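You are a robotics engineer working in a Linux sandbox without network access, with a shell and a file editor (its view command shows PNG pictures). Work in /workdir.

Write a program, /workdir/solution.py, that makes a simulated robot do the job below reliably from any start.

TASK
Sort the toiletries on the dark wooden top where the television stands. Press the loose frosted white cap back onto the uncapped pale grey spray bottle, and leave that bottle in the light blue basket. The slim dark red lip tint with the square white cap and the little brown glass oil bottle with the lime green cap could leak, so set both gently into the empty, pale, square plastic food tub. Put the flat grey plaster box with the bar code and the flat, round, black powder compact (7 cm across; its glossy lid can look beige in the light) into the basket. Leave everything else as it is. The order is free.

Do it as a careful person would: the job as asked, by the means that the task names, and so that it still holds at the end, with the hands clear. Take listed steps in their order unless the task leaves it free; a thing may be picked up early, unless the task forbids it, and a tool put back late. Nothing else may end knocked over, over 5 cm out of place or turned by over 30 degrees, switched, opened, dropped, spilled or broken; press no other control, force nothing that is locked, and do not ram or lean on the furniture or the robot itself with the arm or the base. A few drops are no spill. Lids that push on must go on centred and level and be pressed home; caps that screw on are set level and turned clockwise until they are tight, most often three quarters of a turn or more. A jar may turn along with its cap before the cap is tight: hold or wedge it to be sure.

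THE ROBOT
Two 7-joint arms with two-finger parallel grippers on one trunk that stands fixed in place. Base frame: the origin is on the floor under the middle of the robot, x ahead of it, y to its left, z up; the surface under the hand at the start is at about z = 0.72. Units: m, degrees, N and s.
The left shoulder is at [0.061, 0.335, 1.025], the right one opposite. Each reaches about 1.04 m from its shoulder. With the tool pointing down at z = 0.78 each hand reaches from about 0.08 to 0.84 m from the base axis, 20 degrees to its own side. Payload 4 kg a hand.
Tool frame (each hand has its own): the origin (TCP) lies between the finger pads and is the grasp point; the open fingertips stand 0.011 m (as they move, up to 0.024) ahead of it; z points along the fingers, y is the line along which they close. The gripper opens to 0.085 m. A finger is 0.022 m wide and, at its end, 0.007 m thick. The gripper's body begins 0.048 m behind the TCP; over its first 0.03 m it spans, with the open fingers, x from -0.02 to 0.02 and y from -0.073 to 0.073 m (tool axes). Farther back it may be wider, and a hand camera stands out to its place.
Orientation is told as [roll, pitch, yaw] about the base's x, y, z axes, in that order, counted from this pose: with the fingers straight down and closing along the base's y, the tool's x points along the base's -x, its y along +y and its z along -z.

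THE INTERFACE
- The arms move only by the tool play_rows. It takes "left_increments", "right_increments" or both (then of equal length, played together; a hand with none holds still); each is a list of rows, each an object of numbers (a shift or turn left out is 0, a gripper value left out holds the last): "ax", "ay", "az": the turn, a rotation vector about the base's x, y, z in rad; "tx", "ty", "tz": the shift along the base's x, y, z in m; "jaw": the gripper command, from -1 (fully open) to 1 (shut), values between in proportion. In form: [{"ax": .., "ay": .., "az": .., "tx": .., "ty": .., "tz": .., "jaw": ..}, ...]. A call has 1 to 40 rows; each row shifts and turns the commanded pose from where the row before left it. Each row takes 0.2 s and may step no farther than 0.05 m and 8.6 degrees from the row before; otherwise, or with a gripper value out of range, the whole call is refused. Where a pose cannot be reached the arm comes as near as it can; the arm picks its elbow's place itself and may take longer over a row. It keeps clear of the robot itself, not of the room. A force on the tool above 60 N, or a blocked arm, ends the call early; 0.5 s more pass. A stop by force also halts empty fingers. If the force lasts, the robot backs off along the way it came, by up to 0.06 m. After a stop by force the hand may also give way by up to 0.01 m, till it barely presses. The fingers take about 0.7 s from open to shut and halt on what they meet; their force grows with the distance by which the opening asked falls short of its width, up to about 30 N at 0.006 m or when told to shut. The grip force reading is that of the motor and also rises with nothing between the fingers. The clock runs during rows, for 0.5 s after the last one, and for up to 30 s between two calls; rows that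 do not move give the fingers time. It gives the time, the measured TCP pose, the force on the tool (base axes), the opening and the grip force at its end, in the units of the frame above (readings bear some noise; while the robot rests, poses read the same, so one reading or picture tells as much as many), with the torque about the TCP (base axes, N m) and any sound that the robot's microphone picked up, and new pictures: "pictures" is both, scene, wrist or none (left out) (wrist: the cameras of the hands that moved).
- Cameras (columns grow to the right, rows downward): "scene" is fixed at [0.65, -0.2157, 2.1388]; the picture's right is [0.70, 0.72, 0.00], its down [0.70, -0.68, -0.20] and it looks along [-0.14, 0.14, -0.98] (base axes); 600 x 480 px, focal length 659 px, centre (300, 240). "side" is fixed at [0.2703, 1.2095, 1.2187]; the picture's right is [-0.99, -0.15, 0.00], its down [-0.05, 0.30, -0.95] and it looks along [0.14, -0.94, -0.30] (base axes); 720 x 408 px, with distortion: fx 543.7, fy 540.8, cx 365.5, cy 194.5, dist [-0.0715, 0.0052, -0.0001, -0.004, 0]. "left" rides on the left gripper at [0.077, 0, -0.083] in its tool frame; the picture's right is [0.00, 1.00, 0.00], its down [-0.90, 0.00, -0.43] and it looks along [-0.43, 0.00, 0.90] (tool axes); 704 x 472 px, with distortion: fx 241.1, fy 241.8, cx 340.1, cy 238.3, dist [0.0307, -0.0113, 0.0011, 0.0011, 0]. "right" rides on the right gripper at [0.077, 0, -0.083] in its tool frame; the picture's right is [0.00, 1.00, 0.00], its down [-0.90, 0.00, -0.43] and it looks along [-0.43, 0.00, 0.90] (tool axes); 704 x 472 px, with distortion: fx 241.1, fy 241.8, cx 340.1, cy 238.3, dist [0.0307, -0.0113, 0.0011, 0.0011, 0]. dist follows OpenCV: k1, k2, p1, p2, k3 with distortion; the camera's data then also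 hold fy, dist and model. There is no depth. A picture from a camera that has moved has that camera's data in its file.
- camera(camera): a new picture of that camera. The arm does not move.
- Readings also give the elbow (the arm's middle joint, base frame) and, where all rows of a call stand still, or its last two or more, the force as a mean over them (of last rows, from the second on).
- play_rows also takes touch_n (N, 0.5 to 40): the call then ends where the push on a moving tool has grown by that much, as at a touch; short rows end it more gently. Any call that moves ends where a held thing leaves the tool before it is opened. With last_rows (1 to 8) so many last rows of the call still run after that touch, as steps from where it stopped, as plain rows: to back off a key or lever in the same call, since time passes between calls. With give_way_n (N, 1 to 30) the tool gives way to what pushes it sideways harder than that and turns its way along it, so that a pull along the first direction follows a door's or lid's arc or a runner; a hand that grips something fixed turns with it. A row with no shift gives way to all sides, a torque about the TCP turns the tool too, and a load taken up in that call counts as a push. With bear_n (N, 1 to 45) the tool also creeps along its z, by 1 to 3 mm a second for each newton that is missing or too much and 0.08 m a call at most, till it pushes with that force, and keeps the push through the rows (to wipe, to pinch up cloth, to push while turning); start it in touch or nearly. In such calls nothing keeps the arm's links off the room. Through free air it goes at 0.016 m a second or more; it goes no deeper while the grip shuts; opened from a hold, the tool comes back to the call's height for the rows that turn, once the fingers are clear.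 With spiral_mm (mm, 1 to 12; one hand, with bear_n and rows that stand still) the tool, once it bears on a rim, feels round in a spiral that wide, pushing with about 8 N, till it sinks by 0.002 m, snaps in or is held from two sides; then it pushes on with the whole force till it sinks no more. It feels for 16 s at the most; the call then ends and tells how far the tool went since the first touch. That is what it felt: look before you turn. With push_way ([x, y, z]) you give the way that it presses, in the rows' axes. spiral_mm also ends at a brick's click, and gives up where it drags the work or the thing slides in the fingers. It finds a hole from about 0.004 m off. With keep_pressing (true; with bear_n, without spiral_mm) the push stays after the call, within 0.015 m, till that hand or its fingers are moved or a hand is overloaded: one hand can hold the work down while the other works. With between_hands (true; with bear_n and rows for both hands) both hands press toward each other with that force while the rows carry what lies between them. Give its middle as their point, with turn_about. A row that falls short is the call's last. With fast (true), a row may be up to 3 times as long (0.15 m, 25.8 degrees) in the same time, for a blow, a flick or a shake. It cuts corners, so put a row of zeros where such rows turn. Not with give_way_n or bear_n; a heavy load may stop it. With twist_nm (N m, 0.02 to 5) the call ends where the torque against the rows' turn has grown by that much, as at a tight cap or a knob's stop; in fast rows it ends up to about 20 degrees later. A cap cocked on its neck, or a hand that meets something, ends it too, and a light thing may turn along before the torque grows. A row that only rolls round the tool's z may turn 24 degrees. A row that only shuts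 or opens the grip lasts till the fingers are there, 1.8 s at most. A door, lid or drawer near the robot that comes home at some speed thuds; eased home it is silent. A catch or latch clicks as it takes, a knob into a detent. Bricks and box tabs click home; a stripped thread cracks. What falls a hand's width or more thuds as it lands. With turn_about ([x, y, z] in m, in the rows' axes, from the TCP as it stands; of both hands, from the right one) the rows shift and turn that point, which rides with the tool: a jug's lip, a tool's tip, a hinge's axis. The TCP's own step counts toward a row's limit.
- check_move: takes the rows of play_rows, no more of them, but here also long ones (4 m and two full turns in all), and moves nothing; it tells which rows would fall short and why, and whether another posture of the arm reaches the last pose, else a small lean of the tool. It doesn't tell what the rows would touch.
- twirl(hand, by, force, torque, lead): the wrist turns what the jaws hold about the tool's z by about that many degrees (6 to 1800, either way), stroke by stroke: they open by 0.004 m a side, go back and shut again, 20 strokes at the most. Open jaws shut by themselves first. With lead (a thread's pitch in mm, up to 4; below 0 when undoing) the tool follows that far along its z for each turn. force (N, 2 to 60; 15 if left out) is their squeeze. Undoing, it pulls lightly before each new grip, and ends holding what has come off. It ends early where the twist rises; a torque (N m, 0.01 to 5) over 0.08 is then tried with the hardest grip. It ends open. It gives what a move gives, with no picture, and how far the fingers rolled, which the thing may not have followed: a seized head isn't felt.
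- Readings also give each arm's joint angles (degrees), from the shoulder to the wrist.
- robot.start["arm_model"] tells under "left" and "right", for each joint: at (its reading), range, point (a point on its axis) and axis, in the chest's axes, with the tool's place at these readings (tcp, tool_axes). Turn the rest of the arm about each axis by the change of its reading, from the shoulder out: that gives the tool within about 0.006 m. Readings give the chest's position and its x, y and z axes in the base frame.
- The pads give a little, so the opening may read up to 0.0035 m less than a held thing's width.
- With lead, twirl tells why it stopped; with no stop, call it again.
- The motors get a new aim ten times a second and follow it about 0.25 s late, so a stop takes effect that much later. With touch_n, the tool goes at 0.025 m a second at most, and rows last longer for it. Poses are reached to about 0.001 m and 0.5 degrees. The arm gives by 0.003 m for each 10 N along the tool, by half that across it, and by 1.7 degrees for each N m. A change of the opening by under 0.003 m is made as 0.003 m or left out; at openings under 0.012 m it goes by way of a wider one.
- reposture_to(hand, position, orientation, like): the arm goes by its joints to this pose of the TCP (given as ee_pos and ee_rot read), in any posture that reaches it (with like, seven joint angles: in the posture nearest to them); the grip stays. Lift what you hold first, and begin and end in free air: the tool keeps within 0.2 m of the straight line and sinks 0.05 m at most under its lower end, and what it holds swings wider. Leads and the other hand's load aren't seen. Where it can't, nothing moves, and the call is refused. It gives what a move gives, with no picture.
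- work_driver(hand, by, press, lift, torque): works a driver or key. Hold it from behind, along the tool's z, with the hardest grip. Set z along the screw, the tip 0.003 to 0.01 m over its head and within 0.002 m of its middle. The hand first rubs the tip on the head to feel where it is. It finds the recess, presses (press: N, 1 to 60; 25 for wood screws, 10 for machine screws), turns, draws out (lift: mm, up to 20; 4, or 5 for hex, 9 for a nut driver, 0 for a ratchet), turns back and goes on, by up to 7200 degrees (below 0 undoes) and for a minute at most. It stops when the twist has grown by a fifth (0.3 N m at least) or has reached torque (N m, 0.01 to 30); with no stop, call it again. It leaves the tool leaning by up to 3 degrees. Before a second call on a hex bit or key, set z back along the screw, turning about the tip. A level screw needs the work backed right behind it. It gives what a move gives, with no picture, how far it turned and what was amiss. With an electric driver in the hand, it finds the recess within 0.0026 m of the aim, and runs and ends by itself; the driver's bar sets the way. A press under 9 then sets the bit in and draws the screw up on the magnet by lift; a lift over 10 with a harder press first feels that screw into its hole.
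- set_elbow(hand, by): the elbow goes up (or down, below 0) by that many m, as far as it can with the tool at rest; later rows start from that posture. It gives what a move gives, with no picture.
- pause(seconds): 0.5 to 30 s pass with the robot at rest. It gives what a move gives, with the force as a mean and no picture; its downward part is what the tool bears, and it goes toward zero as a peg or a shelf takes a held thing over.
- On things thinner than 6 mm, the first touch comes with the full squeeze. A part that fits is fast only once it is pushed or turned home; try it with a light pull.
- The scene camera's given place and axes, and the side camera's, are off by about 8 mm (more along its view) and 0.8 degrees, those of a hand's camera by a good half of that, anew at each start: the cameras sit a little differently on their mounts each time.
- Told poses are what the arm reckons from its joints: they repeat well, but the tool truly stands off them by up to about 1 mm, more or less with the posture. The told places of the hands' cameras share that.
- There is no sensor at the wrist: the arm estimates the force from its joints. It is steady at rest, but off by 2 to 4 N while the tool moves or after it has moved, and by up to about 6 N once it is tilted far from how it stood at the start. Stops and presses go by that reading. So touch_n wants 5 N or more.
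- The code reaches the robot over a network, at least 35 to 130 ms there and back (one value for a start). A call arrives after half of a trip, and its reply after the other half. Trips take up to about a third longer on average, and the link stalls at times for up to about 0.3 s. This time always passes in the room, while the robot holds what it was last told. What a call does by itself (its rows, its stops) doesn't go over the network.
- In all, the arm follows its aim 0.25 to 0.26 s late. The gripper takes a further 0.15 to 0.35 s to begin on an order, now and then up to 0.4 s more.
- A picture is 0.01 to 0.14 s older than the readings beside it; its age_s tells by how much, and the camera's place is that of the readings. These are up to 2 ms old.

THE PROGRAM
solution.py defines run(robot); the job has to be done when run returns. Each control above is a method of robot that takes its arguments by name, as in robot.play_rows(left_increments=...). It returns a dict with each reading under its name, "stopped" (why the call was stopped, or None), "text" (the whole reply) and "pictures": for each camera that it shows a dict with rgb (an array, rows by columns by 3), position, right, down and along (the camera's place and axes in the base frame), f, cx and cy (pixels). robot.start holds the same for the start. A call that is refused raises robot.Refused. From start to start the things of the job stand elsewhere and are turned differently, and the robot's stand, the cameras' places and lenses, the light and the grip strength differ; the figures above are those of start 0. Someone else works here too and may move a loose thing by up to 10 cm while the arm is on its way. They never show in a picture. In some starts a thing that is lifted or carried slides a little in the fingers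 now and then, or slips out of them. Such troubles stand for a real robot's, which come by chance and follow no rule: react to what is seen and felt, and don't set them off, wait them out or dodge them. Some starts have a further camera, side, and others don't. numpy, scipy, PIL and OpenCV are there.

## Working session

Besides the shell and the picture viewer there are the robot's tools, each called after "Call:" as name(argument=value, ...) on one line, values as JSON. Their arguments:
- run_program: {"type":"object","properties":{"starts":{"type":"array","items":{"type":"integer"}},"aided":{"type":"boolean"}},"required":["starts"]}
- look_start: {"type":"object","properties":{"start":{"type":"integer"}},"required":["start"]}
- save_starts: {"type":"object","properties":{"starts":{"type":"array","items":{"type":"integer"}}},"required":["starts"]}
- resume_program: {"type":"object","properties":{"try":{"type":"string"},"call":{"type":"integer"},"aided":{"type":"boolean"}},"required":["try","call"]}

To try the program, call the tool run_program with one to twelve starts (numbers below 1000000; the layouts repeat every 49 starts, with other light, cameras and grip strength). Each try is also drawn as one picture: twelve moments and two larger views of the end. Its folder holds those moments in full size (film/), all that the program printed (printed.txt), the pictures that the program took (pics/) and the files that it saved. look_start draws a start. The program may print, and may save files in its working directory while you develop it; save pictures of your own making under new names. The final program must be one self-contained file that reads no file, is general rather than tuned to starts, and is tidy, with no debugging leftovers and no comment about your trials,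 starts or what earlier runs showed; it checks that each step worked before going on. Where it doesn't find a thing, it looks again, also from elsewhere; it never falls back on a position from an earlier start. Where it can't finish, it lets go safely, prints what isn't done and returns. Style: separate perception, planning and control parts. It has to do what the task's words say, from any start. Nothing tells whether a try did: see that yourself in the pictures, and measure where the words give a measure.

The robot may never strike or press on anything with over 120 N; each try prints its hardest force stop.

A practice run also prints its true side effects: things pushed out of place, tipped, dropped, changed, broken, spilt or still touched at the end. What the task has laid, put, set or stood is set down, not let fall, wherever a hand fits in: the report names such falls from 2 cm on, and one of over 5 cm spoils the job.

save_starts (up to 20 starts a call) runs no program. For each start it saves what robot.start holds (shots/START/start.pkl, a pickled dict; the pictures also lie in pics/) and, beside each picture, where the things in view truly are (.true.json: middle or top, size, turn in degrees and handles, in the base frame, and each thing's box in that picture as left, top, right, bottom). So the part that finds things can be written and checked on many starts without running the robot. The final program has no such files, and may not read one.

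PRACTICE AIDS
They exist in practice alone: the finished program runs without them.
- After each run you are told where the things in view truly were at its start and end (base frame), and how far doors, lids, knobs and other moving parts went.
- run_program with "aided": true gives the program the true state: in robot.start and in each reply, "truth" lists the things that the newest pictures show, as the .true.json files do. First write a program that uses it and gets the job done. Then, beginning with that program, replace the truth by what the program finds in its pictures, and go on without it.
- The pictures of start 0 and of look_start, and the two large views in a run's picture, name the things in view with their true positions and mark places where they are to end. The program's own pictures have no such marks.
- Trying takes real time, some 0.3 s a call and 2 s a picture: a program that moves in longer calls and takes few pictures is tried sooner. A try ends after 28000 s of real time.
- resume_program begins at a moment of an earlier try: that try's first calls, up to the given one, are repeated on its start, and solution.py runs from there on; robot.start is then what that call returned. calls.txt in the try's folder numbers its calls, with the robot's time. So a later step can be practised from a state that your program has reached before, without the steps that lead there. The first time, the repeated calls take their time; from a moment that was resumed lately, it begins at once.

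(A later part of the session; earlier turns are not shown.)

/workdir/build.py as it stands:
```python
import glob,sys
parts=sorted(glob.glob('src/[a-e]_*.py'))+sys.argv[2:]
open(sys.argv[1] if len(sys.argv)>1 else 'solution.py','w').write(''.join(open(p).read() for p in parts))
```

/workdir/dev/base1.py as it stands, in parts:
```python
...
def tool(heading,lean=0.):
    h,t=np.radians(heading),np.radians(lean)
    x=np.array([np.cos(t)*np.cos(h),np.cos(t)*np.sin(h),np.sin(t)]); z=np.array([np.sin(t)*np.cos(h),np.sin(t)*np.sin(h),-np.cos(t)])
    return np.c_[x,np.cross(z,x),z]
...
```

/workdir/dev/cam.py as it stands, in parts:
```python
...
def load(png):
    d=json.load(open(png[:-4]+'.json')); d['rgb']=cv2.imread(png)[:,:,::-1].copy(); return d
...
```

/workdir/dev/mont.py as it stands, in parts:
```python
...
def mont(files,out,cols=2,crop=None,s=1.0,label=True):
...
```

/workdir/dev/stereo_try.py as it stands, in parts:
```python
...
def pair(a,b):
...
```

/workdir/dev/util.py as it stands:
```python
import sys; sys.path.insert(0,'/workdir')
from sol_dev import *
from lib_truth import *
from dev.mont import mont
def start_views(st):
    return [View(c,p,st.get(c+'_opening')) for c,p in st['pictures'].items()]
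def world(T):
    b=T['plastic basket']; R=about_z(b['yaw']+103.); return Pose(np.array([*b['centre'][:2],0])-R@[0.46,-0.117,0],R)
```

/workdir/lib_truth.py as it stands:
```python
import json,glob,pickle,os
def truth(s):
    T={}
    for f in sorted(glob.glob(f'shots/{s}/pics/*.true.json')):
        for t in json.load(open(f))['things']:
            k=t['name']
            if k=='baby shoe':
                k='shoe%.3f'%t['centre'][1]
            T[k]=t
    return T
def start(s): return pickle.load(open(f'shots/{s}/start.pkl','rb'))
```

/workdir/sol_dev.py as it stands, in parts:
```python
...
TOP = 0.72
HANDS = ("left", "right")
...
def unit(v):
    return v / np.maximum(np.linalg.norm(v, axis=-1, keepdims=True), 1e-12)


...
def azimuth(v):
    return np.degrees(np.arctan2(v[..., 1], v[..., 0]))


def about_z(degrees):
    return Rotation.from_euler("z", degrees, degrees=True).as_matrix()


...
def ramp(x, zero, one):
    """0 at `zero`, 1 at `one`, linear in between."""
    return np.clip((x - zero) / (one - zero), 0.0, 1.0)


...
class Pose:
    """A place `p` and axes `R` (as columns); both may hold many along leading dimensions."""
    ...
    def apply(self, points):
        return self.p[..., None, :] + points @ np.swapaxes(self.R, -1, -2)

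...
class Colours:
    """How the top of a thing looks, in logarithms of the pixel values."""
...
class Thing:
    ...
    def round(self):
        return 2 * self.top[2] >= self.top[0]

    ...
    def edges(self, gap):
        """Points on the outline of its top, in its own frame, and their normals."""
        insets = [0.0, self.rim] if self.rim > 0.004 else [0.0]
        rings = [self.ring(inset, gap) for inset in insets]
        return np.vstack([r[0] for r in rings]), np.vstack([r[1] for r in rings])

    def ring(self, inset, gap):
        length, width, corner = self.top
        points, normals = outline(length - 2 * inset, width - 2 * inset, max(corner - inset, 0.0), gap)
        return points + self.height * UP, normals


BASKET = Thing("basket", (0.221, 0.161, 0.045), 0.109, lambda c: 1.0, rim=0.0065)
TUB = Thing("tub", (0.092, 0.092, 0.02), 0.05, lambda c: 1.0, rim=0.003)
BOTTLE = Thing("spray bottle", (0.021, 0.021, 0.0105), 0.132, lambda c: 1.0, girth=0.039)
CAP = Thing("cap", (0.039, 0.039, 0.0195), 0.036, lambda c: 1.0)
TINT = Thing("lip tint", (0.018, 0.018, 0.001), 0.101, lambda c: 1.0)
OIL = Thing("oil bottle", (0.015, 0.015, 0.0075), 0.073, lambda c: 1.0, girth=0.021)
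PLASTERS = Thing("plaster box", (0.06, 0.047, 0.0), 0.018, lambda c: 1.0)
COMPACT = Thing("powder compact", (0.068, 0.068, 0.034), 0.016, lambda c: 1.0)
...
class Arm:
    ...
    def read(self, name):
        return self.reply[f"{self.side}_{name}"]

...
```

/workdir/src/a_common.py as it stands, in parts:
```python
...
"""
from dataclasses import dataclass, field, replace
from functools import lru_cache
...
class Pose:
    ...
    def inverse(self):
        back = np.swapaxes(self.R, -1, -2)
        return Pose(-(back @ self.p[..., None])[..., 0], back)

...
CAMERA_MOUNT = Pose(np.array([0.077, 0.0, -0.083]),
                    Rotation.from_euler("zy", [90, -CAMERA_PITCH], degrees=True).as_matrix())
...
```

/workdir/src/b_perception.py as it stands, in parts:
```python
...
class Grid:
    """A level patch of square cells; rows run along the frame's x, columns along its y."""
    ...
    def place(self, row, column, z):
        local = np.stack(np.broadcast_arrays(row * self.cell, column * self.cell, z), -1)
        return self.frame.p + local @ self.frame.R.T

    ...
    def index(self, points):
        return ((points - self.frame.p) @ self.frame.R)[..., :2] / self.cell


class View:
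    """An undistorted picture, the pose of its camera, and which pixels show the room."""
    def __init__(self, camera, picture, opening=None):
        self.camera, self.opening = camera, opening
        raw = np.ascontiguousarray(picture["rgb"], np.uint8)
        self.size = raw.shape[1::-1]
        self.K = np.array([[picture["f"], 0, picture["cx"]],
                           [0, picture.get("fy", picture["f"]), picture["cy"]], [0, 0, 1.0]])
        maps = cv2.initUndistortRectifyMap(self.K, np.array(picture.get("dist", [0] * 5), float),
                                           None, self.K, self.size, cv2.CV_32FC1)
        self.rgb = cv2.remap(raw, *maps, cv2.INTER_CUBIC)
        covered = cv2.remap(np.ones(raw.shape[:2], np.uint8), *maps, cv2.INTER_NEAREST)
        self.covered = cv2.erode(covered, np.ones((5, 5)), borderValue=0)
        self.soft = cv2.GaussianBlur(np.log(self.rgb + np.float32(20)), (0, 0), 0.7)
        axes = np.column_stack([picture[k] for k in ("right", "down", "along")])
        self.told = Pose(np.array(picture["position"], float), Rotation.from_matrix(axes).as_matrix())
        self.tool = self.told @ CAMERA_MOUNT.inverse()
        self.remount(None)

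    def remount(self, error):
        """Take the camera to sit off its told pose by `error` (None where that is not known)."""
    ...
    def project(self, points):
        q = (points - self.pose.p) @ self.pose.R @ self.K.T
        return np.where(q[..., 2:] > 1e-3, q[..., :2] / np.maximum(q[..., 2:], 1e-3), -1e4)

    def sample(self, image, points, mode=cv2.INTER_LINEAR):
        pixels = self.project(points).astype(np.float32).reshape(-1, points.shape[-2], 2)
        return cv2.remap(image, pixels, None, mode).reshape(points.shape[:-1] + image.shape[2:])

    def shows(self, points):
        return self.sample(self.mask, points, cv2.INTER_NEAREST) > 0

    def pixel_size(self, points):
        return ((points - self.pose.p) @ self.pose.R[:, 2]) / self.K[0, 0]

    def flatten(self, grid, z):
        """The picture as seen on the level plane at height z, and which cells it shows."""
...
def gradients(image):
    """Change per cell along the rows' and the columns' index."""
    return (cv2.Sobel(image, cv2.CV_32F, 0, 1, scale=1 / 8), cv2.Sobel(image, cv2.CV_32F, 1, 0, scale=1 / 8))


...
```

```bash
cd /workdir; cat >> src/b_perception.py <<'EOF'


# ======================================================================================
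# Perception: how a hand's camera really sits
# ======================================================================================

def landmarks(view):
    """Rays (camera frame) and descriptors of the picture's distinct spots."""
    grey = (255 * (cv2.cvtColor(view.rgb, cv2.COLOR_RGB2GRAY) / 255.0) ** 0.7).astype(np.uint8)
    spots, codes = cv2.SIFT_create(1500, contrastThreshold=0.015).detectAndCompute(grey, view.mask)
    if len(spots) < 2:
        return np.zeros((0, 3)), np.zeros((0, 128), np.float32)
    pixels = np.array([(s.pt[0] - 0.25, s.pt[1] - 0.25, 1.0) for s in spots])
    return unit(pixels @ np.linalg.inv(view.K).T), np.sqrt(codes / codes.sum(1, keepdims=True))


def match(codes_a, codes_b):
    """Indices of the descriptors that clearly belong together."""
    likeness = codes_a @ codes_b.T
    rows, best = np.arange(len(likeness)), likeness.argmax(1)
    second = np.partition(likeness, -2, axis=1)[:, -2]
    ok = (1 - likeness[rows, best] < 0.56 * (1 - second)) & (likeness.argmax(0)[best] == rows)
    return rows[ok], best[ok]


def find_mount_error(views):
    """The offset from the told camera pose that makes the rays to each spot meet; None if unsure."""
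    marks = [landmarks(view) for view in views]
    pairs = []
    for a, b in combinations(range(len(views)), 2):
        apart = np.linalg.norm(views[a].told.p - views[b].told.p)
        if 0.03 < apart < 0.25 and len(marks[a][0]) and len(marks[b][0]):
            i, j = match(marks[a][1], marks[b][1])
            pairs.append((views[a].told, views[b].told, marks[a][0][i], marks[b][0][j]))
    if len(views) < 4 or sum(len(pair[2]) for pair in pairs) < 200:
        return None

    def error_of(x):
        return Pose(x[:3], Rotation.from_rotvec(x[3:]).as_matrix())

    def misses(x):
        error, pixels = error_of(x), []
        for told_a, told_b, rays_a, rays_b in pairs:
            a, b = told_a @ error, told_b @ error
            rays_a, rays_b = rays_a @ a.R.T, rays_b @ b.R.T
            plane_a, plane_b = np.cross(a.p - b.p, rays_a), np.cross(a.p - b.p, rays_b)
            scale = np.sqrt(np.sum(plane_a ** 2 + plane_b ** 2, 1))
            pixels.append(views[0].K[0, 0] * np.sum(plane_a * rays_b, 1) / scale)
        return np.concatenate(pixels)

    x = np.zeros(6)
    plausible = np.abs(misses(x)) < 12
    for spread in (2.0, 0.4):
        x = least_squares(lambda x: np.r_[misses(x)[plausible], 30 * x], x,
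                          loss="cauchy", f_scale=spread, x_scale=1e-3).x
    return error_of(x)


# ======================================================================================
# Perception: things
# ======================================================================================

@dataclass(frozen=True)
class Sighting:
    pose: Pose
    support: float      # the share of its visible outline that the pictures bear out
    likeness: float     # how well its colours fit

    @property
    def score(self):
        return self.support * self.likeness


def edge_field(views, grid, z):
    """Edge directions (as doubled angles) on a plane, averaged: only what lies in it adds up."""
    field_sum, weights = np.zeros(grid.shape, np.complex64), np.zeros(grid.shape, np.float32)
    places = grid.places(z).astype(np.float32)
    for view in views:
        image, shown = view.flatten(grid, z)
        if shown.any():
            gx, gy = gradients(image)
            xx, yy, xy = (cv2.transform(a, np.full((1, 3), 1 / 3)) for a in (gx * gx, gy * gy, gx * gy))
            offset = places - view.pose.p.astype(np.float32)
            weight = shown / np.einsum("ijk,ijk->ij", offset, offset) ** 2
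            field_sum += (xx - yy + 2j * xy) * (weight / (xx + yy + 0.04 ** 2))
            weights += weight
    return field_sum / np.maximum(weights, 1e-6)


def outline_peaks(thing, field, grid, z, count):
    """The poses at which the thing's outline best follows the edges of a field."""
    points, normals = thing.edges(grid.cell)
    radius = np.hypot(*thing.top[:2]) / 2
    half = int(radius / grid.cell) + 3
    turns = 1 if thing.round else int(np.ceil(np.radians(thing.symmetry) * radius / (1.5 * grid.cell)))
    yaws = np.arange(turns) * thing.symmetry / turns
    parts = [cv2.GaussianBlur(part, (0, 0), 0.6) for part in (field.real.copy(), field.imag.copy())]
    best, best_yaw = np.zeros(grid.shape, np.float32), np.zeros(grid.shape)
    for yaw in yaws:
        cells = np.round((points @ about_z(yaw).T)[:, :2] / grid.cell).astype(int) + half
        kernel = np.zeros((2 * half + 1,) * 2, complex)
        np.add.at(kernel, tuple(cells.T), np.exp(2j * np.radians(azimuth(normals) + yaw)) / len(points))
        response = sum(cv2.filter2D(part, -1, k.astype(np.float32), borderType=cv2.BORDER_CONSTANT)
                       for part, k in zip(parts, (kernel.real, kernel.imag)))
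        best_yaw[response > best] = yaw
        best = np.maximum(best, response)
    rows, columns = np.nonzero((best == cv2.dilate(best, np.ones((7, 7)))) & (best > 0.12))
    order = np.argsort(-best[rows, columns])[:count]
    return [(best[r, c], Pose(grid.place(r, c, z - thing.height), grid.frame.R @ about_z(best_yaw[r, c])))
            for r, c in zip(rows[order], columns[order])]


def colours_at(thing, pose, views):
    """The colours of the thing's top if it stood at this pose; None if no picture shows it."""
    short = thing.top[1]
    insets = [thing.rim / 2] if thing.rim else np.array([0.14, 0.24, 0.34, 0.44]) * short
    inside = pose.apply(np.vstack([thing.ring(float(inset), short / 12)[0] for inset in insets]))
    outside = pose.apply(thing.ring(-0.004, short / 12)[0])
    rows = []
    for view in sorted(views, key=lambda v: np.linalg.norm(v.pose.p - pose.p))[:8]:
        shown, shown_outside = view.shows(inside), view.shows(outside)
        if shown.mean() > 0.5 and shown_outside.mean() > 0.3:
            colours = view.sample(view.soft, inside)[shown]
            red, green, blue = np.median(colours, 0)
            dark, light, bright = np.percentile(colours.mean(1), [10, 50, 90])
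            around = np.median(view.sample(view.soft, outside)[shown_outside].mean(1))
            rows.append((red - green, blue - green, light - view.white, light - around, bright - dark))
    return Colours(*np.median(rows, 0)) if rows else None


def trace_edges(view, points, normals, reach):
    """For outline points that the view shows: how far along the normal an edge lies, and its step."""
    offsets = np.linspace(-1, 1, 21) * (reach + 1.5 * view.pixel_size(points))[:, None]
    lines = points[:, None] + offsets[..., None] * normals[:, None]
    shown = view.shows(lines[:, ::10]).all(1)
    colours = view.sample(view.smooth, lines)
    slope = np.linalg.norm(colours[:, 2:] - colours[:, :-2], axis=-1)
    inner = slope[:, 1:-1]
    peaks = inner * (inner >= slope[:, :-2]) * (inner > slope[:, 2:])
    at = (peaks * np.exp(-0.5 * (offsets[:, 2:-2] / reach) ** 2)).argmax(1)
    rows = np.arange(len(at))
    before, peak, after = slope[rows, at], slope[rows, at + 1], slope[rows, at + 2]
    gap = offsets[:, 1] - offsets[:, 0]
    shift = offsets[rows, at + 2] + gap * 0.5 * (after - before) / np.maximum(2 * peak - before - after, 1e-6)
    level = np.linalg.norm(colours[rows, at + 2], axis=-1) + 35
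    return shown, shift, peaks[rows, at] / (2 * gap) * view.pixel_size(points) / level


def fit_outline(thing, pose, views, free="xy", reach=0.003):
    """Move the pose till the thing's outline lies on the pictures' edges; also gives the support.

    `free` names what may change besides the turn about its axis: x, y, z and t for the tilt.
    """
    local, local_normals = thing.edges(min(thing.top[1] / 14, 0.004))
    views = sorted(views, key=lambda v: np.linalg.norm(v.pose.p - pose.p))[:8]
    stiffness = np.array([1e-6 if c in free else 1e6 for c in "xyztt"] + [1e6 if thing.round else 1e-9, 0.05])
    support = 0.0
    for window in (reach, reach / 2, 0.001, 0.001):
        points, normals, axis = pose.apply(local), local_normals @ pose.R.T, pose.R[:, 2]
        centre = pose.p + thing.height * axis
        rows, shifts, weights, sizes, votes = [], [], [], [], []
        for view in views:
            shown, shift, step = trace_edges(view, points, normals, window)
            rays = unit(points - view.pose.p)
            lever = normals - axis * (np.sum(rays * normals, 1) / (rays @ axis))[:, None]
            jacobian = np.column_stack([lever @ pose.R, np.cross(points - centre, lever) @ pose.R, np.ones(len(rays))])
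            rows.append(jacobian[shown])
            shifts.append(shift[shown])
            weights.append(ramp(step, 0.012, 0.04)[shown])
            sizes.append(view.pixel_size(points)[shown])
            votes.append(np.full(shown.sum(), shown.mean()))
        rows, shifts, weights, sizes, votes = map(np.concatenate, (rows, shifts, weights, sizes, votes))
        if len(rows) < 0.3 * len(local):
            return pose, 0.0
        x, tolerance = np.zeros(7), 0.0003 + 0.5 * sizes
        for widen in (4, 2, 1, 1):
            agree = 1 / (1 + ((shifts - rows @ x) / (widen * tolerance)) ** 2)
            weight = weights * agree * (0.001 / tolerance) ** 2
            weight /= max(weight.sum(), 1e-9)
            x = np.linalg.solve(rows.T * weight @ rows + np.diag(stiffness), rows.T * weight @ shifts)
        near = np.abs(shifts - rows @ np.r_[x[:6], np.clip(x[6], -0.0008, 0.0008)]) < 1.3 * tolerance
        support = float(np.average(weights * near, weights=votes / sizes ** 2))
        turned = pose.R @ Rotation.from_rotvec(x[3:6]).as_matrix()
        pose = Pose(centre + pose.R @ x[:3] - thing.height * turned[:, 2], turned)
    return pose, support


def sightings(thing, views, grid, foot, free="xy", count=12):
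    """Places on a grid where the pictures show this thing with its foot at that height, best first."""
    z = foot + thing.height
    rated = []
    for strength, pose in outline_peaks(thing, edge_field(views, grid, z), grid, z, count):
        colours = colours_at(thing, pose, views)
        if colours:
            rated.append((strength * thing.looks(colours), pose))
    found = []
    for merit, pose in sorted(rated, key=lambda r: -r[0])[:3]:
        if merit > 0.02:
            pose, support = fit_outline(thing, pose, views, free, 2 * grid.cell)
            colours = colours_at(thing, pose, views)
            found.append(Sighting(pose, support, float(thing.looks(colours)) if colours else 0.0))
    return sorted(found, key=lambda s: -s.score)
EOF
python - <<'EOF'
s=open('src/b_perception.py').read()
s=s.replace('''        self.soft = cv2.GaussianBlur(np.log(self.rgb + np.float32(20)), (0, 0), 0.7)
''','''        self.smooth = cv2.GaussianBlur(self.rgb.astype(np.float32), (0, 0), 0.7)
        self.soft = np.log(self.smooth + 20)
        self.white = float(np.percentile(self.soft[::4, ::4].mean(2), 90))
''')
open('src/b_perception.py','w').write(s)
EOF
python build.py sol_dev.py; cat >> dev/util.py <<'EOF'
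import glob,pickle,os,time,json
from dev.cam import load
NAMES={BASKET.name:'plastic basket',TUB.name:'food box',BOTTLE.name:'face mist bottle',CAP.name:'face mist bottle cap',TINT.name:'lip tint',OIL.name:'hair oil bottle',PLASTERS.name:'plaster box',COMPACT.name:'powder compact'}
ALL=[BASKET,TUB,BOTTLE,CAP,TINT,OIL,PLASTERS,COMPACT]
def survey(d,calib=True):
    s=int(d.split('start')[1])%49
    V=[View(f.split('_')[-1][:-4],load(f),0.085) for f in sorted(glob.glob(d+'/pics/*.png')) if f.endswith(('left.png','right.png')) and '/000_' not in f]
    c=d+'/calib.pkl'
    if calib:
        if not os.path.exists(c):
            E={h:find_mount_error([v for v in V if v.camera==h]) for h in HANDS}
            pickle.dump({h:(e.p,e.R) for h,e in E.items() if e},open(c,'wb'))
        E=pickle.load(open(c,'rb'))
        for v in V:
            if v.camera in E: v.remount(Pose(*E[v.camera]))
    T=truth(s); W=world(T)
    P={}
    for t in ALL:
        k=NAMES[t.name]
        if k in T: P[t.name]=Pose(np.array([*T[k]['centre'][:2],TOP+0.003*(t in(BOTTLE,TINT))]),about_z(float(T[k]['yaw'])))
        else: P[t.name]=W@Pose(np.array([0.52,-0.29,TOP]),np.eye(3)) if t is CAP else None
    return V,P,W
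EOF
cat > dev/det_test.py <<'EOF'
from dev.util import *
for d in sys.argv[1:]:
    t=time.time(); V,P,W=survey(d); print(d,len(V),round(time.time()-t,1),{h:(np.round(e[0]*1000,1).tolist(),np.round(Rotation.from_matrix(e[1]).as_rotvec(degrees=True),2).tolist()) for h,e in pickle.load(open(d+'/calib.pkl','rb')).items()})
    for th in ALL:
        p=P[th.name]
        if p is None: continue
        q,sup=fit_outline(th,p,V,'xyz'); c=colours_at(th,q,V)
        print('  %-15s d %s yaw %5.1f sup %.2f'%(th.name,np.round((q.p-p.p)*1000,1),(q.yaw-p.yaw+180)%360-180,sup),np.round(list(c.__dict__.values()),2))
EOF
python -m dev.det_test runs/013_*
```

```text
runs/013_start1 19 2.1 {'left': ([2.2, -0.7, 0.1], [0.25, -0.25, -0.4]), 'right': ([-2.4, 4.6, 5.3], [-0.24, 0.16, 0.3])}
  basket          d [ 2.  -0.7 -3.3] yaw  -0.1 sup 0.55 [-0.21  0.17 -0.19  0.3   0.91]
  tub             d [-0.4 -2.3 -0.9] yaw  -0.5 sup 1.00 [-0.12  0.15  0.15  0.73  0.15]
  spray bottle    d [-1.2 -0.1  2.1] yaw   0.0 sup 0.68 [0.02 0.06 0.19 0.59 0.04]
  cap             d [-1.6  0.   1.9] yaw   0.0 sup 0.92 [-0.08  0.1  -0.04  1.03  0.07]
  lip tint        d [-0.7 -1.2 -1.2] yaw  -0.6 sup 0.86 [-0.06  0.09  0.22  1.12  0.05]
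  oil bottle      d [-1.  -1.9 -0.3] yaw   0.0 sup 1.00 [-0.15 -0.87 -0.22  0.55  0.05]
  plaster box     d [-1.  -0.5  3.5] yaw  -0.0 sup 1.00 [-0.01  0.04 -0.4   0.75  0.5 ]
  powder compact  d [-1.2 -2.3  0.5] yaw   0.0 sup 0.95 [-0.06  0.02 -0.93  0.02  0.59]
runs/013_start12 19 2.2 {'left': ([1.8, 1.8, 0.4], [-0.47, 0.17, 0.46]), 'right': ([4.5, -4.5, 9.4], [-0.12, -0.54, 0.36])}
  basket          d [-0.  -0.8 -2.2] yaw  -0.1 sup 0.49 [-0.18  0.13 -0.07  0.7   0.37]
  tub             d [ 1.2 -1.6 -4.3] yaw  -0.4 sup 0.96 [-0.11  0.09  0.07  0.53  0.17]
  spray bottle    d [-0.8 -0.4 -3.6] yaw   0.0 sup 0.84 [0.01 0.03 0.18 0.52 0.02]
  cap             d [-1.2 -0.5 -4.4] yaw   0.0 sup 0.97 [-0.04  0.1   0.01  1.05  0.07]
  lip tint        d [ 0.6 -0.9 -1.4] yaw  -0.5 sup 0.77 [-0.02  0.05  0.16  1.13  0.05]
  oil bottle      d [ 1.1 -2.4 -2.7] yaw   0.0 sup 0.96 [-0.13 -0.71 -0.2   0.54  0.05]
  plaster box     d [-1.1  0.5 -2.4] yaw  -0.2 sup 0.99 [-0.01  0.05 -0.32  0.81  0.47]
  powder compact  d [ 0.8 -2.3 -1.7] yaw   0.0 sup 0.87 [-0.05  0.14 -1.28 -0.31  0.53]
runs/013_start14 18 1.9 {'left': ([-0.2, 2.8, 5.9], [0.15, 0.01, -0.26]), 'right': ([4.0, 0.7, -4.1], [-0.33, 0.18, -0.19])}
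  basket          d [ 0.1 -0.8 -2.3] yaw  -0.0 sup 0.48 [-0.14  0.12 -0.08  0.68  0.45]
  tub             d [ 0.2 -1.9 -3.5] yaw  -0.5 sup 1.00 [-0.06  0.08  0.02  0.74  0.16]
  spray bottle    d [-1.   0.1 -1.9] yaw   0.0 sup 0.78 [0.06 0.03 0.18 0.43 0.02]
  cap             d [-1.3  0.4 -2.7] yaw   0.0 sup 0.94 [-0.02  0.08  0.02  1.08  0.08]
  lip tint        d [-0.4 -0.4 -1.8] yaw   0.6 sup 0.71 [0.02 0.03 0.17 1.15 0.06]
  oil bottle      d [-0.3 -2.  -2.5] yaw   0.0 sup 1.00 [-0.07 -0.99 -0.28  0.55  0.05]
  plaster box     d [-0.7  1.  -1.3] yaw  -0.1 sup 0.97 [ 0.02  0.04 -0.29  0.81  0.45]
  powder compact  d [-0.3 -1.9 -2.1] yaw   0.0 sup 0.94 [ 0.04 -0.03 -0.79  0.35  0.4 ]
runs/013_start35 19 2.0 {'left': ([-4.7, -0.8, -0.1], [-0.46, 0.05, -0.44]), 'right': ([-0.4, -3.3, -8.9], [0.01, -0.06, 0.29])}
  basket          d [ 0.8 -1.2 -2. ] yaw   0.1 sup 0.46 [-0.18  0.18 -0.05  0.48  0.48]
  tub             d [ 1.3 -0.7 -1.2] yaw   0.3 sup 1.00 [-0.11  0.15  0.09  0.58  0.17]
  spray bottle    d [-0.1 -2.7 -2. ] yaw   0.0 sup 0.68 [0.06 0.06 0.24 0.61 0.04]
  cap             d [-0.9 -2.8 -2.1] yaw   0.0 sup 0.95 [-0.03  0.11 -0.04  1.01  0.1 ]
  lip tint        d [ 1.8 -0.7 -2.7] yaw   0.3 sup 0.82 [-0.01  0.09  0.21  1.07  0.06]
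  oil bottle      d [ 1.2 -0.4  0. ] yaw   0.0 sup 0.99 [-0.13 -0.93 -0.26  0.63  0.03]
  plaster box     d [-0.6 -2.1 -0.8] yaw  -0.2 sup 1.00 [ 0.02  0.04 -0.37  0.79  0.45]
  powder compact  d [ 1.3 -0.7 -0. ] yaw   0.0 sup 0.93 [-0.06 -0.   -1.05 -0.1   0.55]
runs/013_start4 18 1.9 {'left': ([1.9, -2.2, 9.6], [-0.13, 0.26, 0.01]), 'right': ([-3.9, 4.0, -5.2], [-0.66, -0.36, -0.18])}
  basket          d [ 0.4 -0.3 -2.9] yaw  -0.4 sup 0.42 [-0.2   0.15 -0.06  0.73  0.48]
  tub             d [ 1.4 -0.5 -2.3] yaw  -0.2 sup 1.00 [-0.09  0.1   0.05  0.76  0.13]
  spray bottle    d [-0.2 -0.8 -3.5] yaw   0.0 sup 0.79 [0.   0.01 0.14 0.41 0.02]
  cap             d [-0.6 -0.2 -3.7] yaw   0.0 sup 0.93 [-0.07  0.07  0.01  1.08  0.09]
  lip tint        d [ 0.7  0.4 -3.8] yaw  -0.2 sup 0.71 [-0.02  0.01  0.15  1.1   0.03]
  oil bottle      d [ 1.3  0.1 -1.2] yaw   0.0 sup 1.00 [-0.12 -0.95 -0.28  0.58  0.05]
  plaster box     d [-0.2 -0.1 -2. ] yaw  -0.0 sup 0.98 [-0.03  0.04 -0.28  0.8   0.49]
  powder compact  d [ 1.5  0.3 -2. ] yaw   0.0 sup 0.85 [-0.03  0.15 -1.3  -0.29  0.38]
runs/013_start41 18 1.8 {'left': ([-2.4, 3.8, -2.0], [-0.42, 0.15, -0.2]), 'right': ([-0.4, 0.6, 1.3], [0.37, 0.53, -0.26])}
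  basket          d [ 0.  -0.  -1.2] yaw  -0.2 sup 0.54 [-0.16  0.12 -0.12  0.65  0.67]
  tub             d [-2.1  0.6 -1.5] yaw  -0.6 sup 1.00 [-0.05  0.07  0.08  0.47  0.17]
  spray bottle    d [-2.   1.4 -1.3] yaw   0.0 sup 0.83 [0.02 0.02 0.18 0.44 0.03]
  cap             d [-0.5  2.  -2.3] yaw   0.0 sup 0.90 [-0.04  0.1  -0.02  1.07  0.08]
  lip tint        d [-1.6  0.6 -1.4] yaw  -0.6 sup 0.91 [0.   0.04 0.18 1.11 0.04]
  oil bottle      d [-1.9  1.1 -1.3] yaw   0.0 sup 1.00 [-0.1  -0.94 -0.3   0.58  0.04]
  plaster box     d [ 0.2  1.4 -1.4] yaw  -0.1 sup 1.00 [-0.    0.06 -0.31  0.82  0.42]
  powder compact  d [-2.3  1.5 -0.9] yaw   0.0 sup 0.90 [-0.02  0.13 -1.2  -0.24  0.53]
```

```bash
cd /workdir; python - <<'EOF'
from dev.util import *
ims=[]
for d in sorted(glob.glob('runs/013_*'))[:4]:
    V,P,W=survey(d)
    for h in HANDS:
        vs=[v for v in V if v.camera==h]; v=vs[0]
        c=np.percentile([x.smooth.mean(2)[245:365,190:490] for x in vs],85,axis=0)
        im=cv2.cvtColor(cv2.resize(np.clip(c*1.3,0,255).astype(np.uint8),None,fx=3,fy=3,interpolation=cv2.INTER_CUBIC),cv2.COLOR_GRAY2BGR)
        for sg in(-1,1):
            y=sg*0.0426; z=0.0085
            pts=np.array([(0.011,y+sg*0.007,z),(0.011,y,z),(-0.011,y,z),(-0.011,y,z-0.0375)])
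            uv=(v.project(v.tool.apply(pts))-[190,245]+0.5)*3-0.5
            cv2.polylines(im,[np.round(uv*16).astype(np.int32)],False,(0,0,255),1,cv2.LINE_AA,4)
        ims.append(im)
mont(ims,'pics/m1.png',2)
EOF
```

```text
(no output)
```

View /workdir/pics/m1.png

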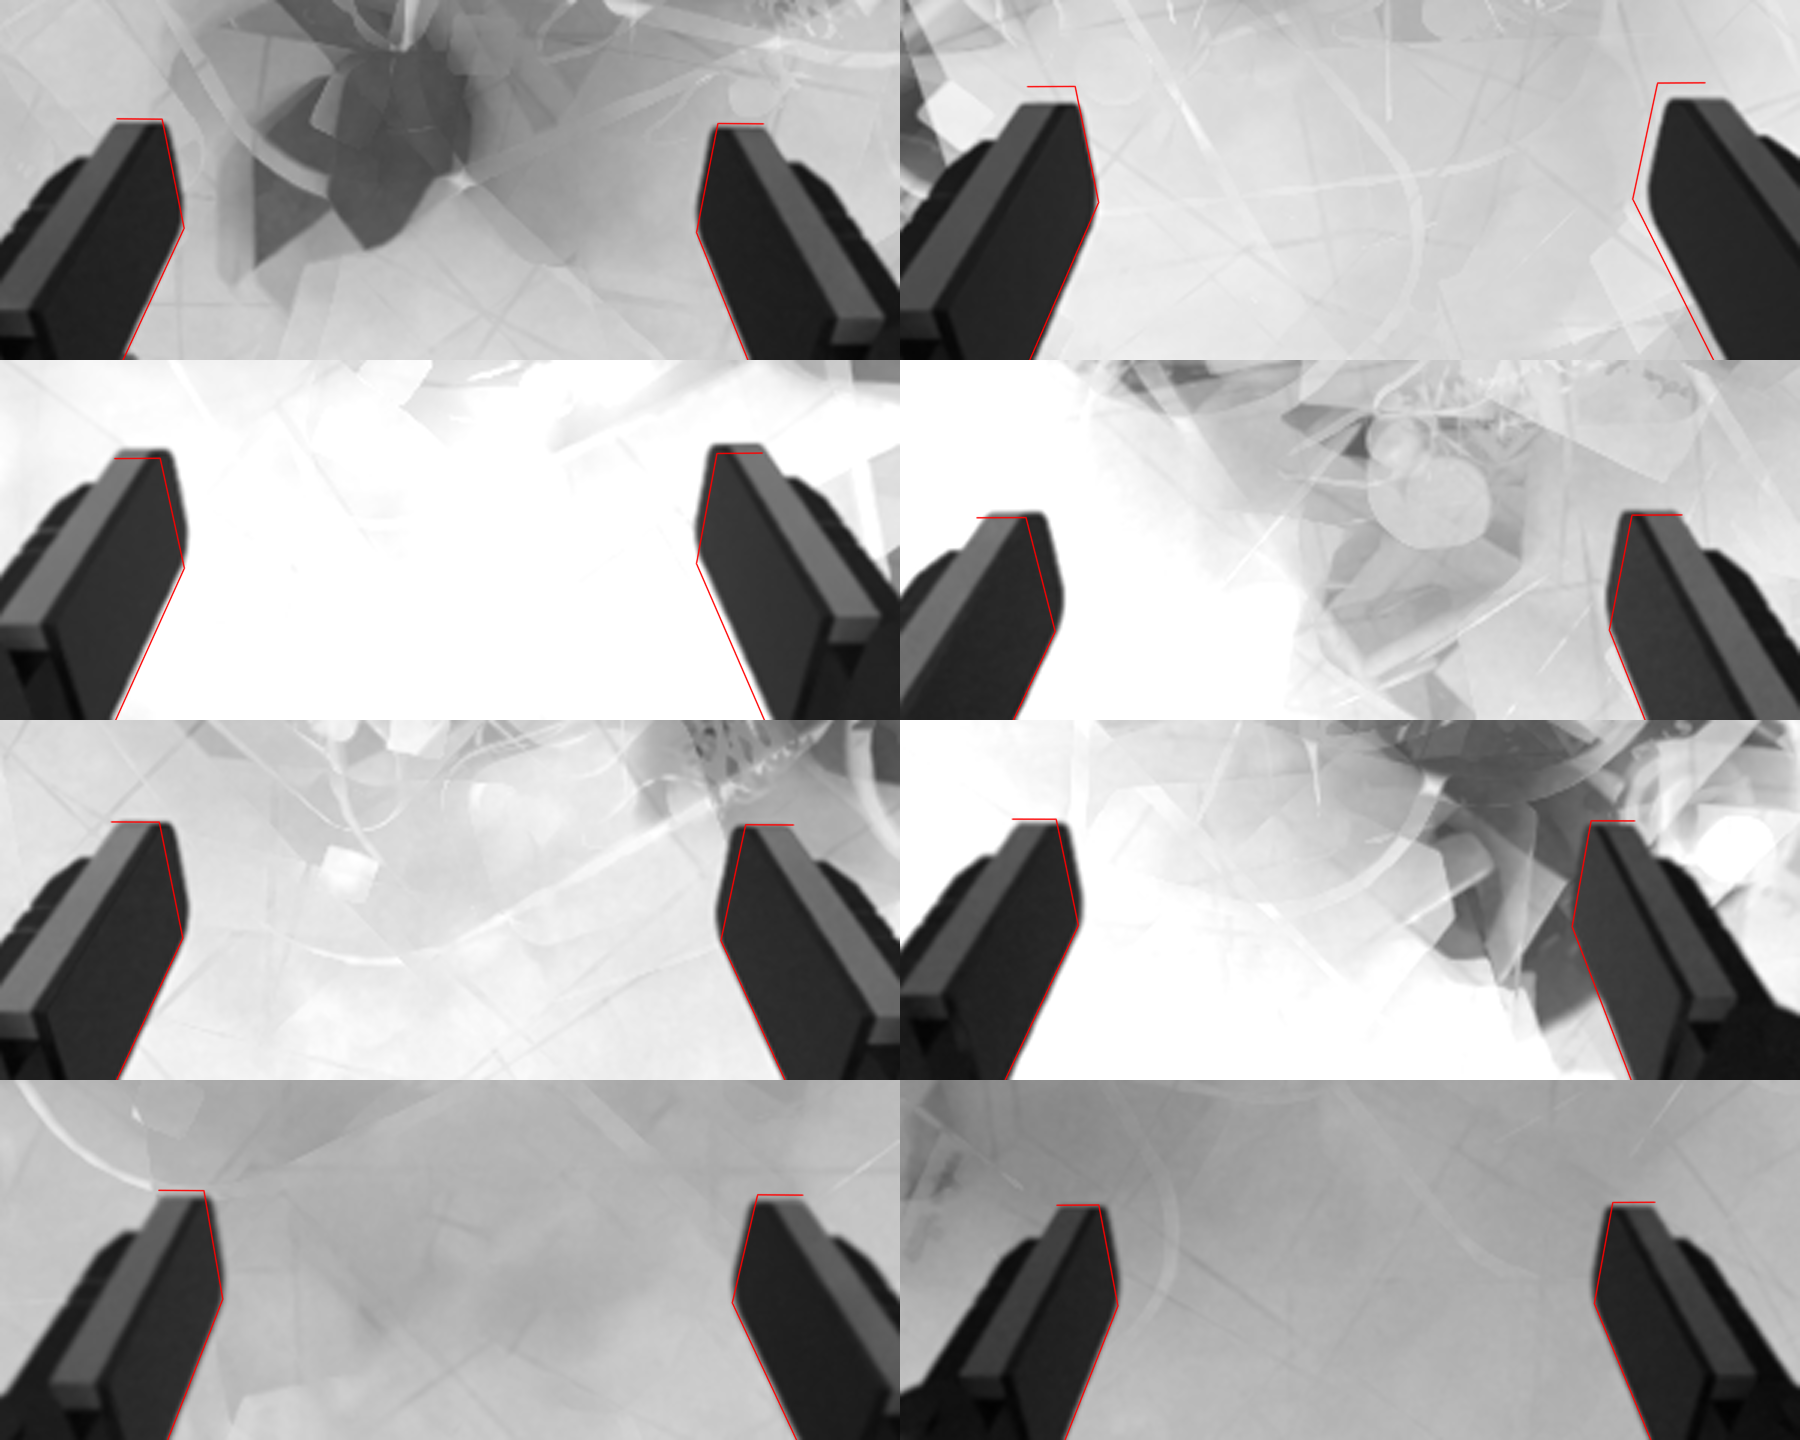

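```bash
cd /workdir; python - <<'EOF'
s=open('src/b_perception.py').read()
a=s.index('def find_mount_error'); b=s.index('# ======================================================================================\n# Perception: things')
s=s[:a]+'''def fingertip_edges():
    """Points on the silhouette of the fully open pads (tool frame), the edges' ways and normals."""
    half, gap, tip = FINGER_MODEL
    rows = []
    for s in (-1, 1):
        rows += [((half, s * (gap + y), tip), (0, 1, 0), (0, 0, 1)) for y in np.linspace(0.002, 0.005, 8)]
        rows += [((x, s * gap, tip), (1, 0, 0), (0, -s, 0)) for x in np.linspace(-0.005, 0.008, 10)]
        rows += [((-half, s * gap, tip - z), (0, 0, 1), (0, -s, 0)) for z in np.linspace(0.004, 0.018, 10)]
    return np.moveaxis(np.array(rows), 1, 0)


FINGER_MODEL = (0.011, 0.0426, 0.0085)


def find_mount_error(views):
    """How the camera sits off its told pose, from pictures with open fingers; None if unsure.

    The rays to each spot of the room have to meet, and the fingertips have to show where they are.
    """
    marks = [landmarks(view) for view in views]
    pairs = []
    for a, b in combinations(range(len(views)), 2):
        apart = np.linalg.norm(views[a].told.p - views[b].told.p)
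        if 0.03 < apart < 0.25 and len(marks[a][0]) and len(marks[b][0]):
            i, j = match(marks[a][1], marks[b][1])
            pairs.append((views[a].told, views[b].told, marks[a][0][i], marks[b][0][j]))
    if len(views) < 4 or sum(len(pair[2]) for pair in pairs) < 200:
        return None
    focal = views[0].K[0, 0]
    tips, tip_ways, tip_normals = fingertip_edges()
    backlit = copy(views[0])
    backlit.smooth = np.percentile([view.smooth for view in views], 85, axis=0).astype(np.float32)

    def error_of(x):
        return Pose(x[:3], Rotation.from_rotvec(x[3:]).as_matrix())

    def room_misses(x):
        error, pixels = error_of(x), []
        for told_a, told_b, rays_a, rays_b in pairs:
            a, b = told_a @ error, told_b @ error
            rays_a, rays_b = rays_a @ a.R.T, rays_b @ b.R.T
            plane_a, plane_b = np.cross(a.p - b.p, rays_a), np.cross(a.p - b.p, rays_b)
            pixels.append(focal * np.sum(plane_a * rays_b, 1) / np.sqrt(np.sum(plane_a ** 2 + plane_b ** 2, 1)))
        return np.concatenate(pixels)

    def tip_misses(x, rays):
        camera = CAMERA_MOUNT @ error_of(x)
        return focal * np.sum(unit(np.cross(tips - camera.p, tip_ways)) * (rays @ camera.R.T), 1)

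    def solve(misses, x, spread):
        return least_squares(misses, x, loss="cauchy", f_scale=spread, x_scale=1e-3).x

    plausible = np.abs(room_misses(np.zeros(6))) < 12
    x = solve(lambda x: np.r_[room_misses(x)[plausible], 100 * x], np.zeros(6), 2.0)
    for reach, spread in ((0.005, 1.0), (0.001, 0.4)):
        backlit.pose = CAMERA_MOUNT @ error_of(x)
        _, shift, _ = trace_edges(backlit, tips, tip_normals, reach)
        rays = unit(backlit.pose.inverse().apply(tips + shift[:, None] * tip_normals))
        x = solve(lambda x: np.r_[room_misses(x)[plausible], np.tile(tip_misses(x, rays), 10)], x, spread)
    return error_of(x)


'''+s[b:]
open('src/b_perception.py','w').write(s)
s=open('src/a_common.py').read()
s=s.replace("from dataclasses","from copy import copy\nfrom dataclasses")
open('src/a_common.py','w').write(s)
EOF
python build.py sol_dev.py; cat > dev/cal_test.py <<'EOF'
from dev.util import *
import sol_dev
sol_dev.FINGER_MODEL=tuple(map(float,sys.argv[1:4]))
rows=[]
for d in sorted(glob.glob('runs/013_*')):
    if os.path.exists(d+'/calib.pkl'): os.remove(d+'/calib.pkl')
    V,P,W=survey(d)
    for h,ths in (('left',(TUB,OIL,COMPACT,TINT)),('right',(PLASTERS,CAP,BOTTLE,TINT))):
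        vs=[v for v in V if v.camera==h]; e=[]
        for th in ths:
            q,sup=fit_outline(th,P[th.name],vs,'xyz'); e.append((q.p-P[th.name].p)@W.R*1000)
        rows.append(e); print(d[9:],h[0],*[np.round(x,1) for x in e])
rows=np.array(rows); print(np.round(rows[0::2].mean(0),1).tolist(),np.round(rows[1::2].mean(0),1).tolist()); print(np.round(rows[0::2].std(0),1).tolist(),np.round(rows[1::2].std(0),1).tolist())
EOF
python -m dev.cal_test 0.011 0.0426 0.0085
```

```text
start1 l [ 0.8 -1.8 -0.3] [ 0.  -2.   0.9] [-0.3 -2.3  1.6] [-0.1 -1.7 -0.1]
start1 r [-0.7 -0.6  1.8] [-1.1  0.  -0.7] [-0.3  0.1  0.5] [-0.8  0.5  0.9]
start12 l [ 0.9 -1.8 -1.6] [ 0.8 -2.6 -0.5] [ 0.6 -2.5 -0.3] [ 0.4 -2.6 -1.4]
start12 r [-1.2  0.6  0.7] [-1.7 -0.4 -1. ] [-1.  -0.6 -0.4] [-0.1  0.1 -0.7]
start14 l [ 2.  -0.9  1. ] [ 2.  -1.3  2. ] [ 1.5 -1.2  2.5] [ 1.7 -1.6  0.6]
start14 r [-0.3  0.4  0.6] [-0.4  0.1 -1.2] [-0.2  0.1 -0.5] [-1.3  1.  -0.7]
start35 l [ 2.7  0.2 -0.3] [ 2.6 -0.6  1.1] [ 2.5 -0.8  1.2] [ 2.4 -0.5  0.7]
start35 r [-0.2 -2.1  1.6] [-0.5 -2.8  0.3] [ 0.5 -2.7  0.6] [ 0.5 -1.9 -0.2]
start4 l [2.2 0.8 0.5] [1.8 0.7 1.4] [1.4 0.8 0.9] [1.6 1.3 0.7]
start4 r [ 1.1 -0.5  1. ] [ 1.  -0.2 -0.4] [ 1.6 -0.6  0.3] [0.4 0.4 0.1]
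start41 l [-1.7 -0.8  0.6] [-1.4 -0.3  0.6] [-2.3 -0.5  1.5] [-0.9 -0.8  0.4]
start41 r [0.4 1.1 1. ] [-0.2  1.6 -0.4] [-0.3  0.7  0.1] [0.3 1.3 0.3]
[[1.1, -0.7, -0.0], [1.0, -1.0, 0.9], [0.6, -1.1, 1.2], [0.8, -1.0, 0.2]] [[-0.1, -0.2, 1.1], [-0.5, -0.3, -0.6], [0.0, -0.5, 0.1], [-0.2, 0.2, -0.1]]
[[1.5, 1.0, 0.8], [1.4, 1.1, 0.8], [1.5, 1.1, 0.8], [1.1, 1.2, 0.7]] [[0.7, 1.0, 0.4], [0.8, 1.3, 0.5], [0.8, 1.1, 0.4], [0.6, 1.0, 0.6]]
```

```bash
cd /workdir; python - <<'EOF'
from dev.util import *
D=[survey(d) for d in sorted(glob.glob('runs/013_*'))[1:5]]
def ev(th,h,free='xy'):
    r=[fit_outline(th,P[th.name],[v for v in V if v.camera==h],free) for V,P,W in D]
    return round(np.mean([x[1] for x in r]),2),round(np.mean([(x[0].p-P[th.name].p)[2]*1000 for x,(V,P,W) in zip(r,D)]),1)
from scipy.optimize import minimize
f=lambda x:-np.mean([fit_outline(replace(BASKET,top=(x[0]/1e3,x[1]/1e3,x[2]/1e3),rim=x[3]/1e3,height=x[4]/1e3),P['basket'],[v for v in V if v.camera=='right'])[1] for V,P,W in D])
x0=np.array([221,161,42,6.5,107.]); r=minimize(f,x0,method='Nelder-Mead',options=dict(initial_simplex=np.vstack([x0,x0+np.diag([-2,-2,-5,1,-1.5])]),maxfev=120)); print(np.round(r.x,1),r.fun)
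for c in (0.016,0.018,0.02,0.022): print('tub',c,ev(replace(TUB,top=(0.092,0.092,c)),'left','xyz'))
for dd in (0.064,0.066,0.068,0.07): print('compact',dd,[ev(replace(COMPACT,top=(dd,dd,dd/2),height=h),'left') [0] for h in (0.013,0.016,0.018)])
for dd in (0.018,0.019,0.02,0.021,0.022): print('bottle',dd,ev(replace(BOTTLE,top=(dd,dd,dd/2)),'right','xyz'))
for dd in (0.016,0.017,0.018,0.019): print('tint',dd,ev(replace(TINT,top=(dd,dd,0.001)),'left','xyz'))
for dd in (0.037,0.038,0.039): print('cap',dd,ev(replace(CAP,top=(dd,dd,dd/2)),'right','xyz'))
EOF
```

```text
[220.1 160.7  41.1   6.5 107.5] -0.6075017876624663
tub 0.016 (np.float64(0.85), np.float64(-0.2))
tub 0.018 (np.float64(0.95), np.float64(-0.1))
tub 0.02 (np.float64(0.99), np.float64(-0.1))
tub 0.022 (np.float64(0.97), np.float64(-0.1))
compact 0.064 [np.float64(0.7), np.float64(0.75), np.float64(0.84)]
compact 0.066 [np.float64(0.74), np.float64(0.83), np.float64(0.87)]
compact 0.068 [np.float64(0.73), np.float64(0.86), np.float64(0.88)]
compact 0.07 [np.float64(0.71), np.float64(0.76), np.float64(0.77)]
bottle 0.018 (np.float64(0.85), np.float64(0.1))
bottle 0.019 (np.float64(0.93), np.float64(0.1))
bottle 0.02 (np.float64(0.94), np.float64(0.0))
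bottle 0.021 (np.float64(0.94), np.float64(-0.0))
bottle 0.022 (np.float64(0.9), np.float64(-0.0))
tint 0.016 (np.float64(0.93), np.float64(0.2))
tint 0.017 (np.float64(0.95), np.float64(0.3))
tint 0.018 (np.float64(0.93), np.float64(0.2))
tint 0.019 (np.float64(0.91), np.float64(0.0))
cap 0.037 (np.float64(0.96), np.float64(-0.3))
cap 0.038 (np.float64(0.96), np.float64(-0.4))
cap 0.039 (np.float64(0.97), np.float64(-0.6))
```

```bash
cd /workdir; python - <<'EOF'
from dev.util import *
V,P,W=survey('runs/013_start4')
th=replace(BASKET,top=(0.220,0.1607,0.041),height=0.1075)
vs=sorted([v for v in V if v.camera=='right'],key=lambda v:np.linalg.norm(v.pose.p-P['basket'].p))[:2]
q,s=fit_outline(th,P['basket'],vs)
g=Grid(q@Pose(np.array([-0.125,-0.095,0]),np.eye(3)),(833,633),0.0003); ims=[]
for v in vs:
    im,sh=v.flatten(g,th.height); im=np.clip(np.exp(im)-20,0,255).astype(np.uint8)[:,:,::-1].copy()
    for r,c in g.index(q.apply(th.edges(0.006)[0])): cv2.circle(im,(int(c),int(r)),1,(0,0,255),-1)
    ims.append(im)
mont(ims,'pics/m1.png',2)
EOF
```

```text
(no output)
```

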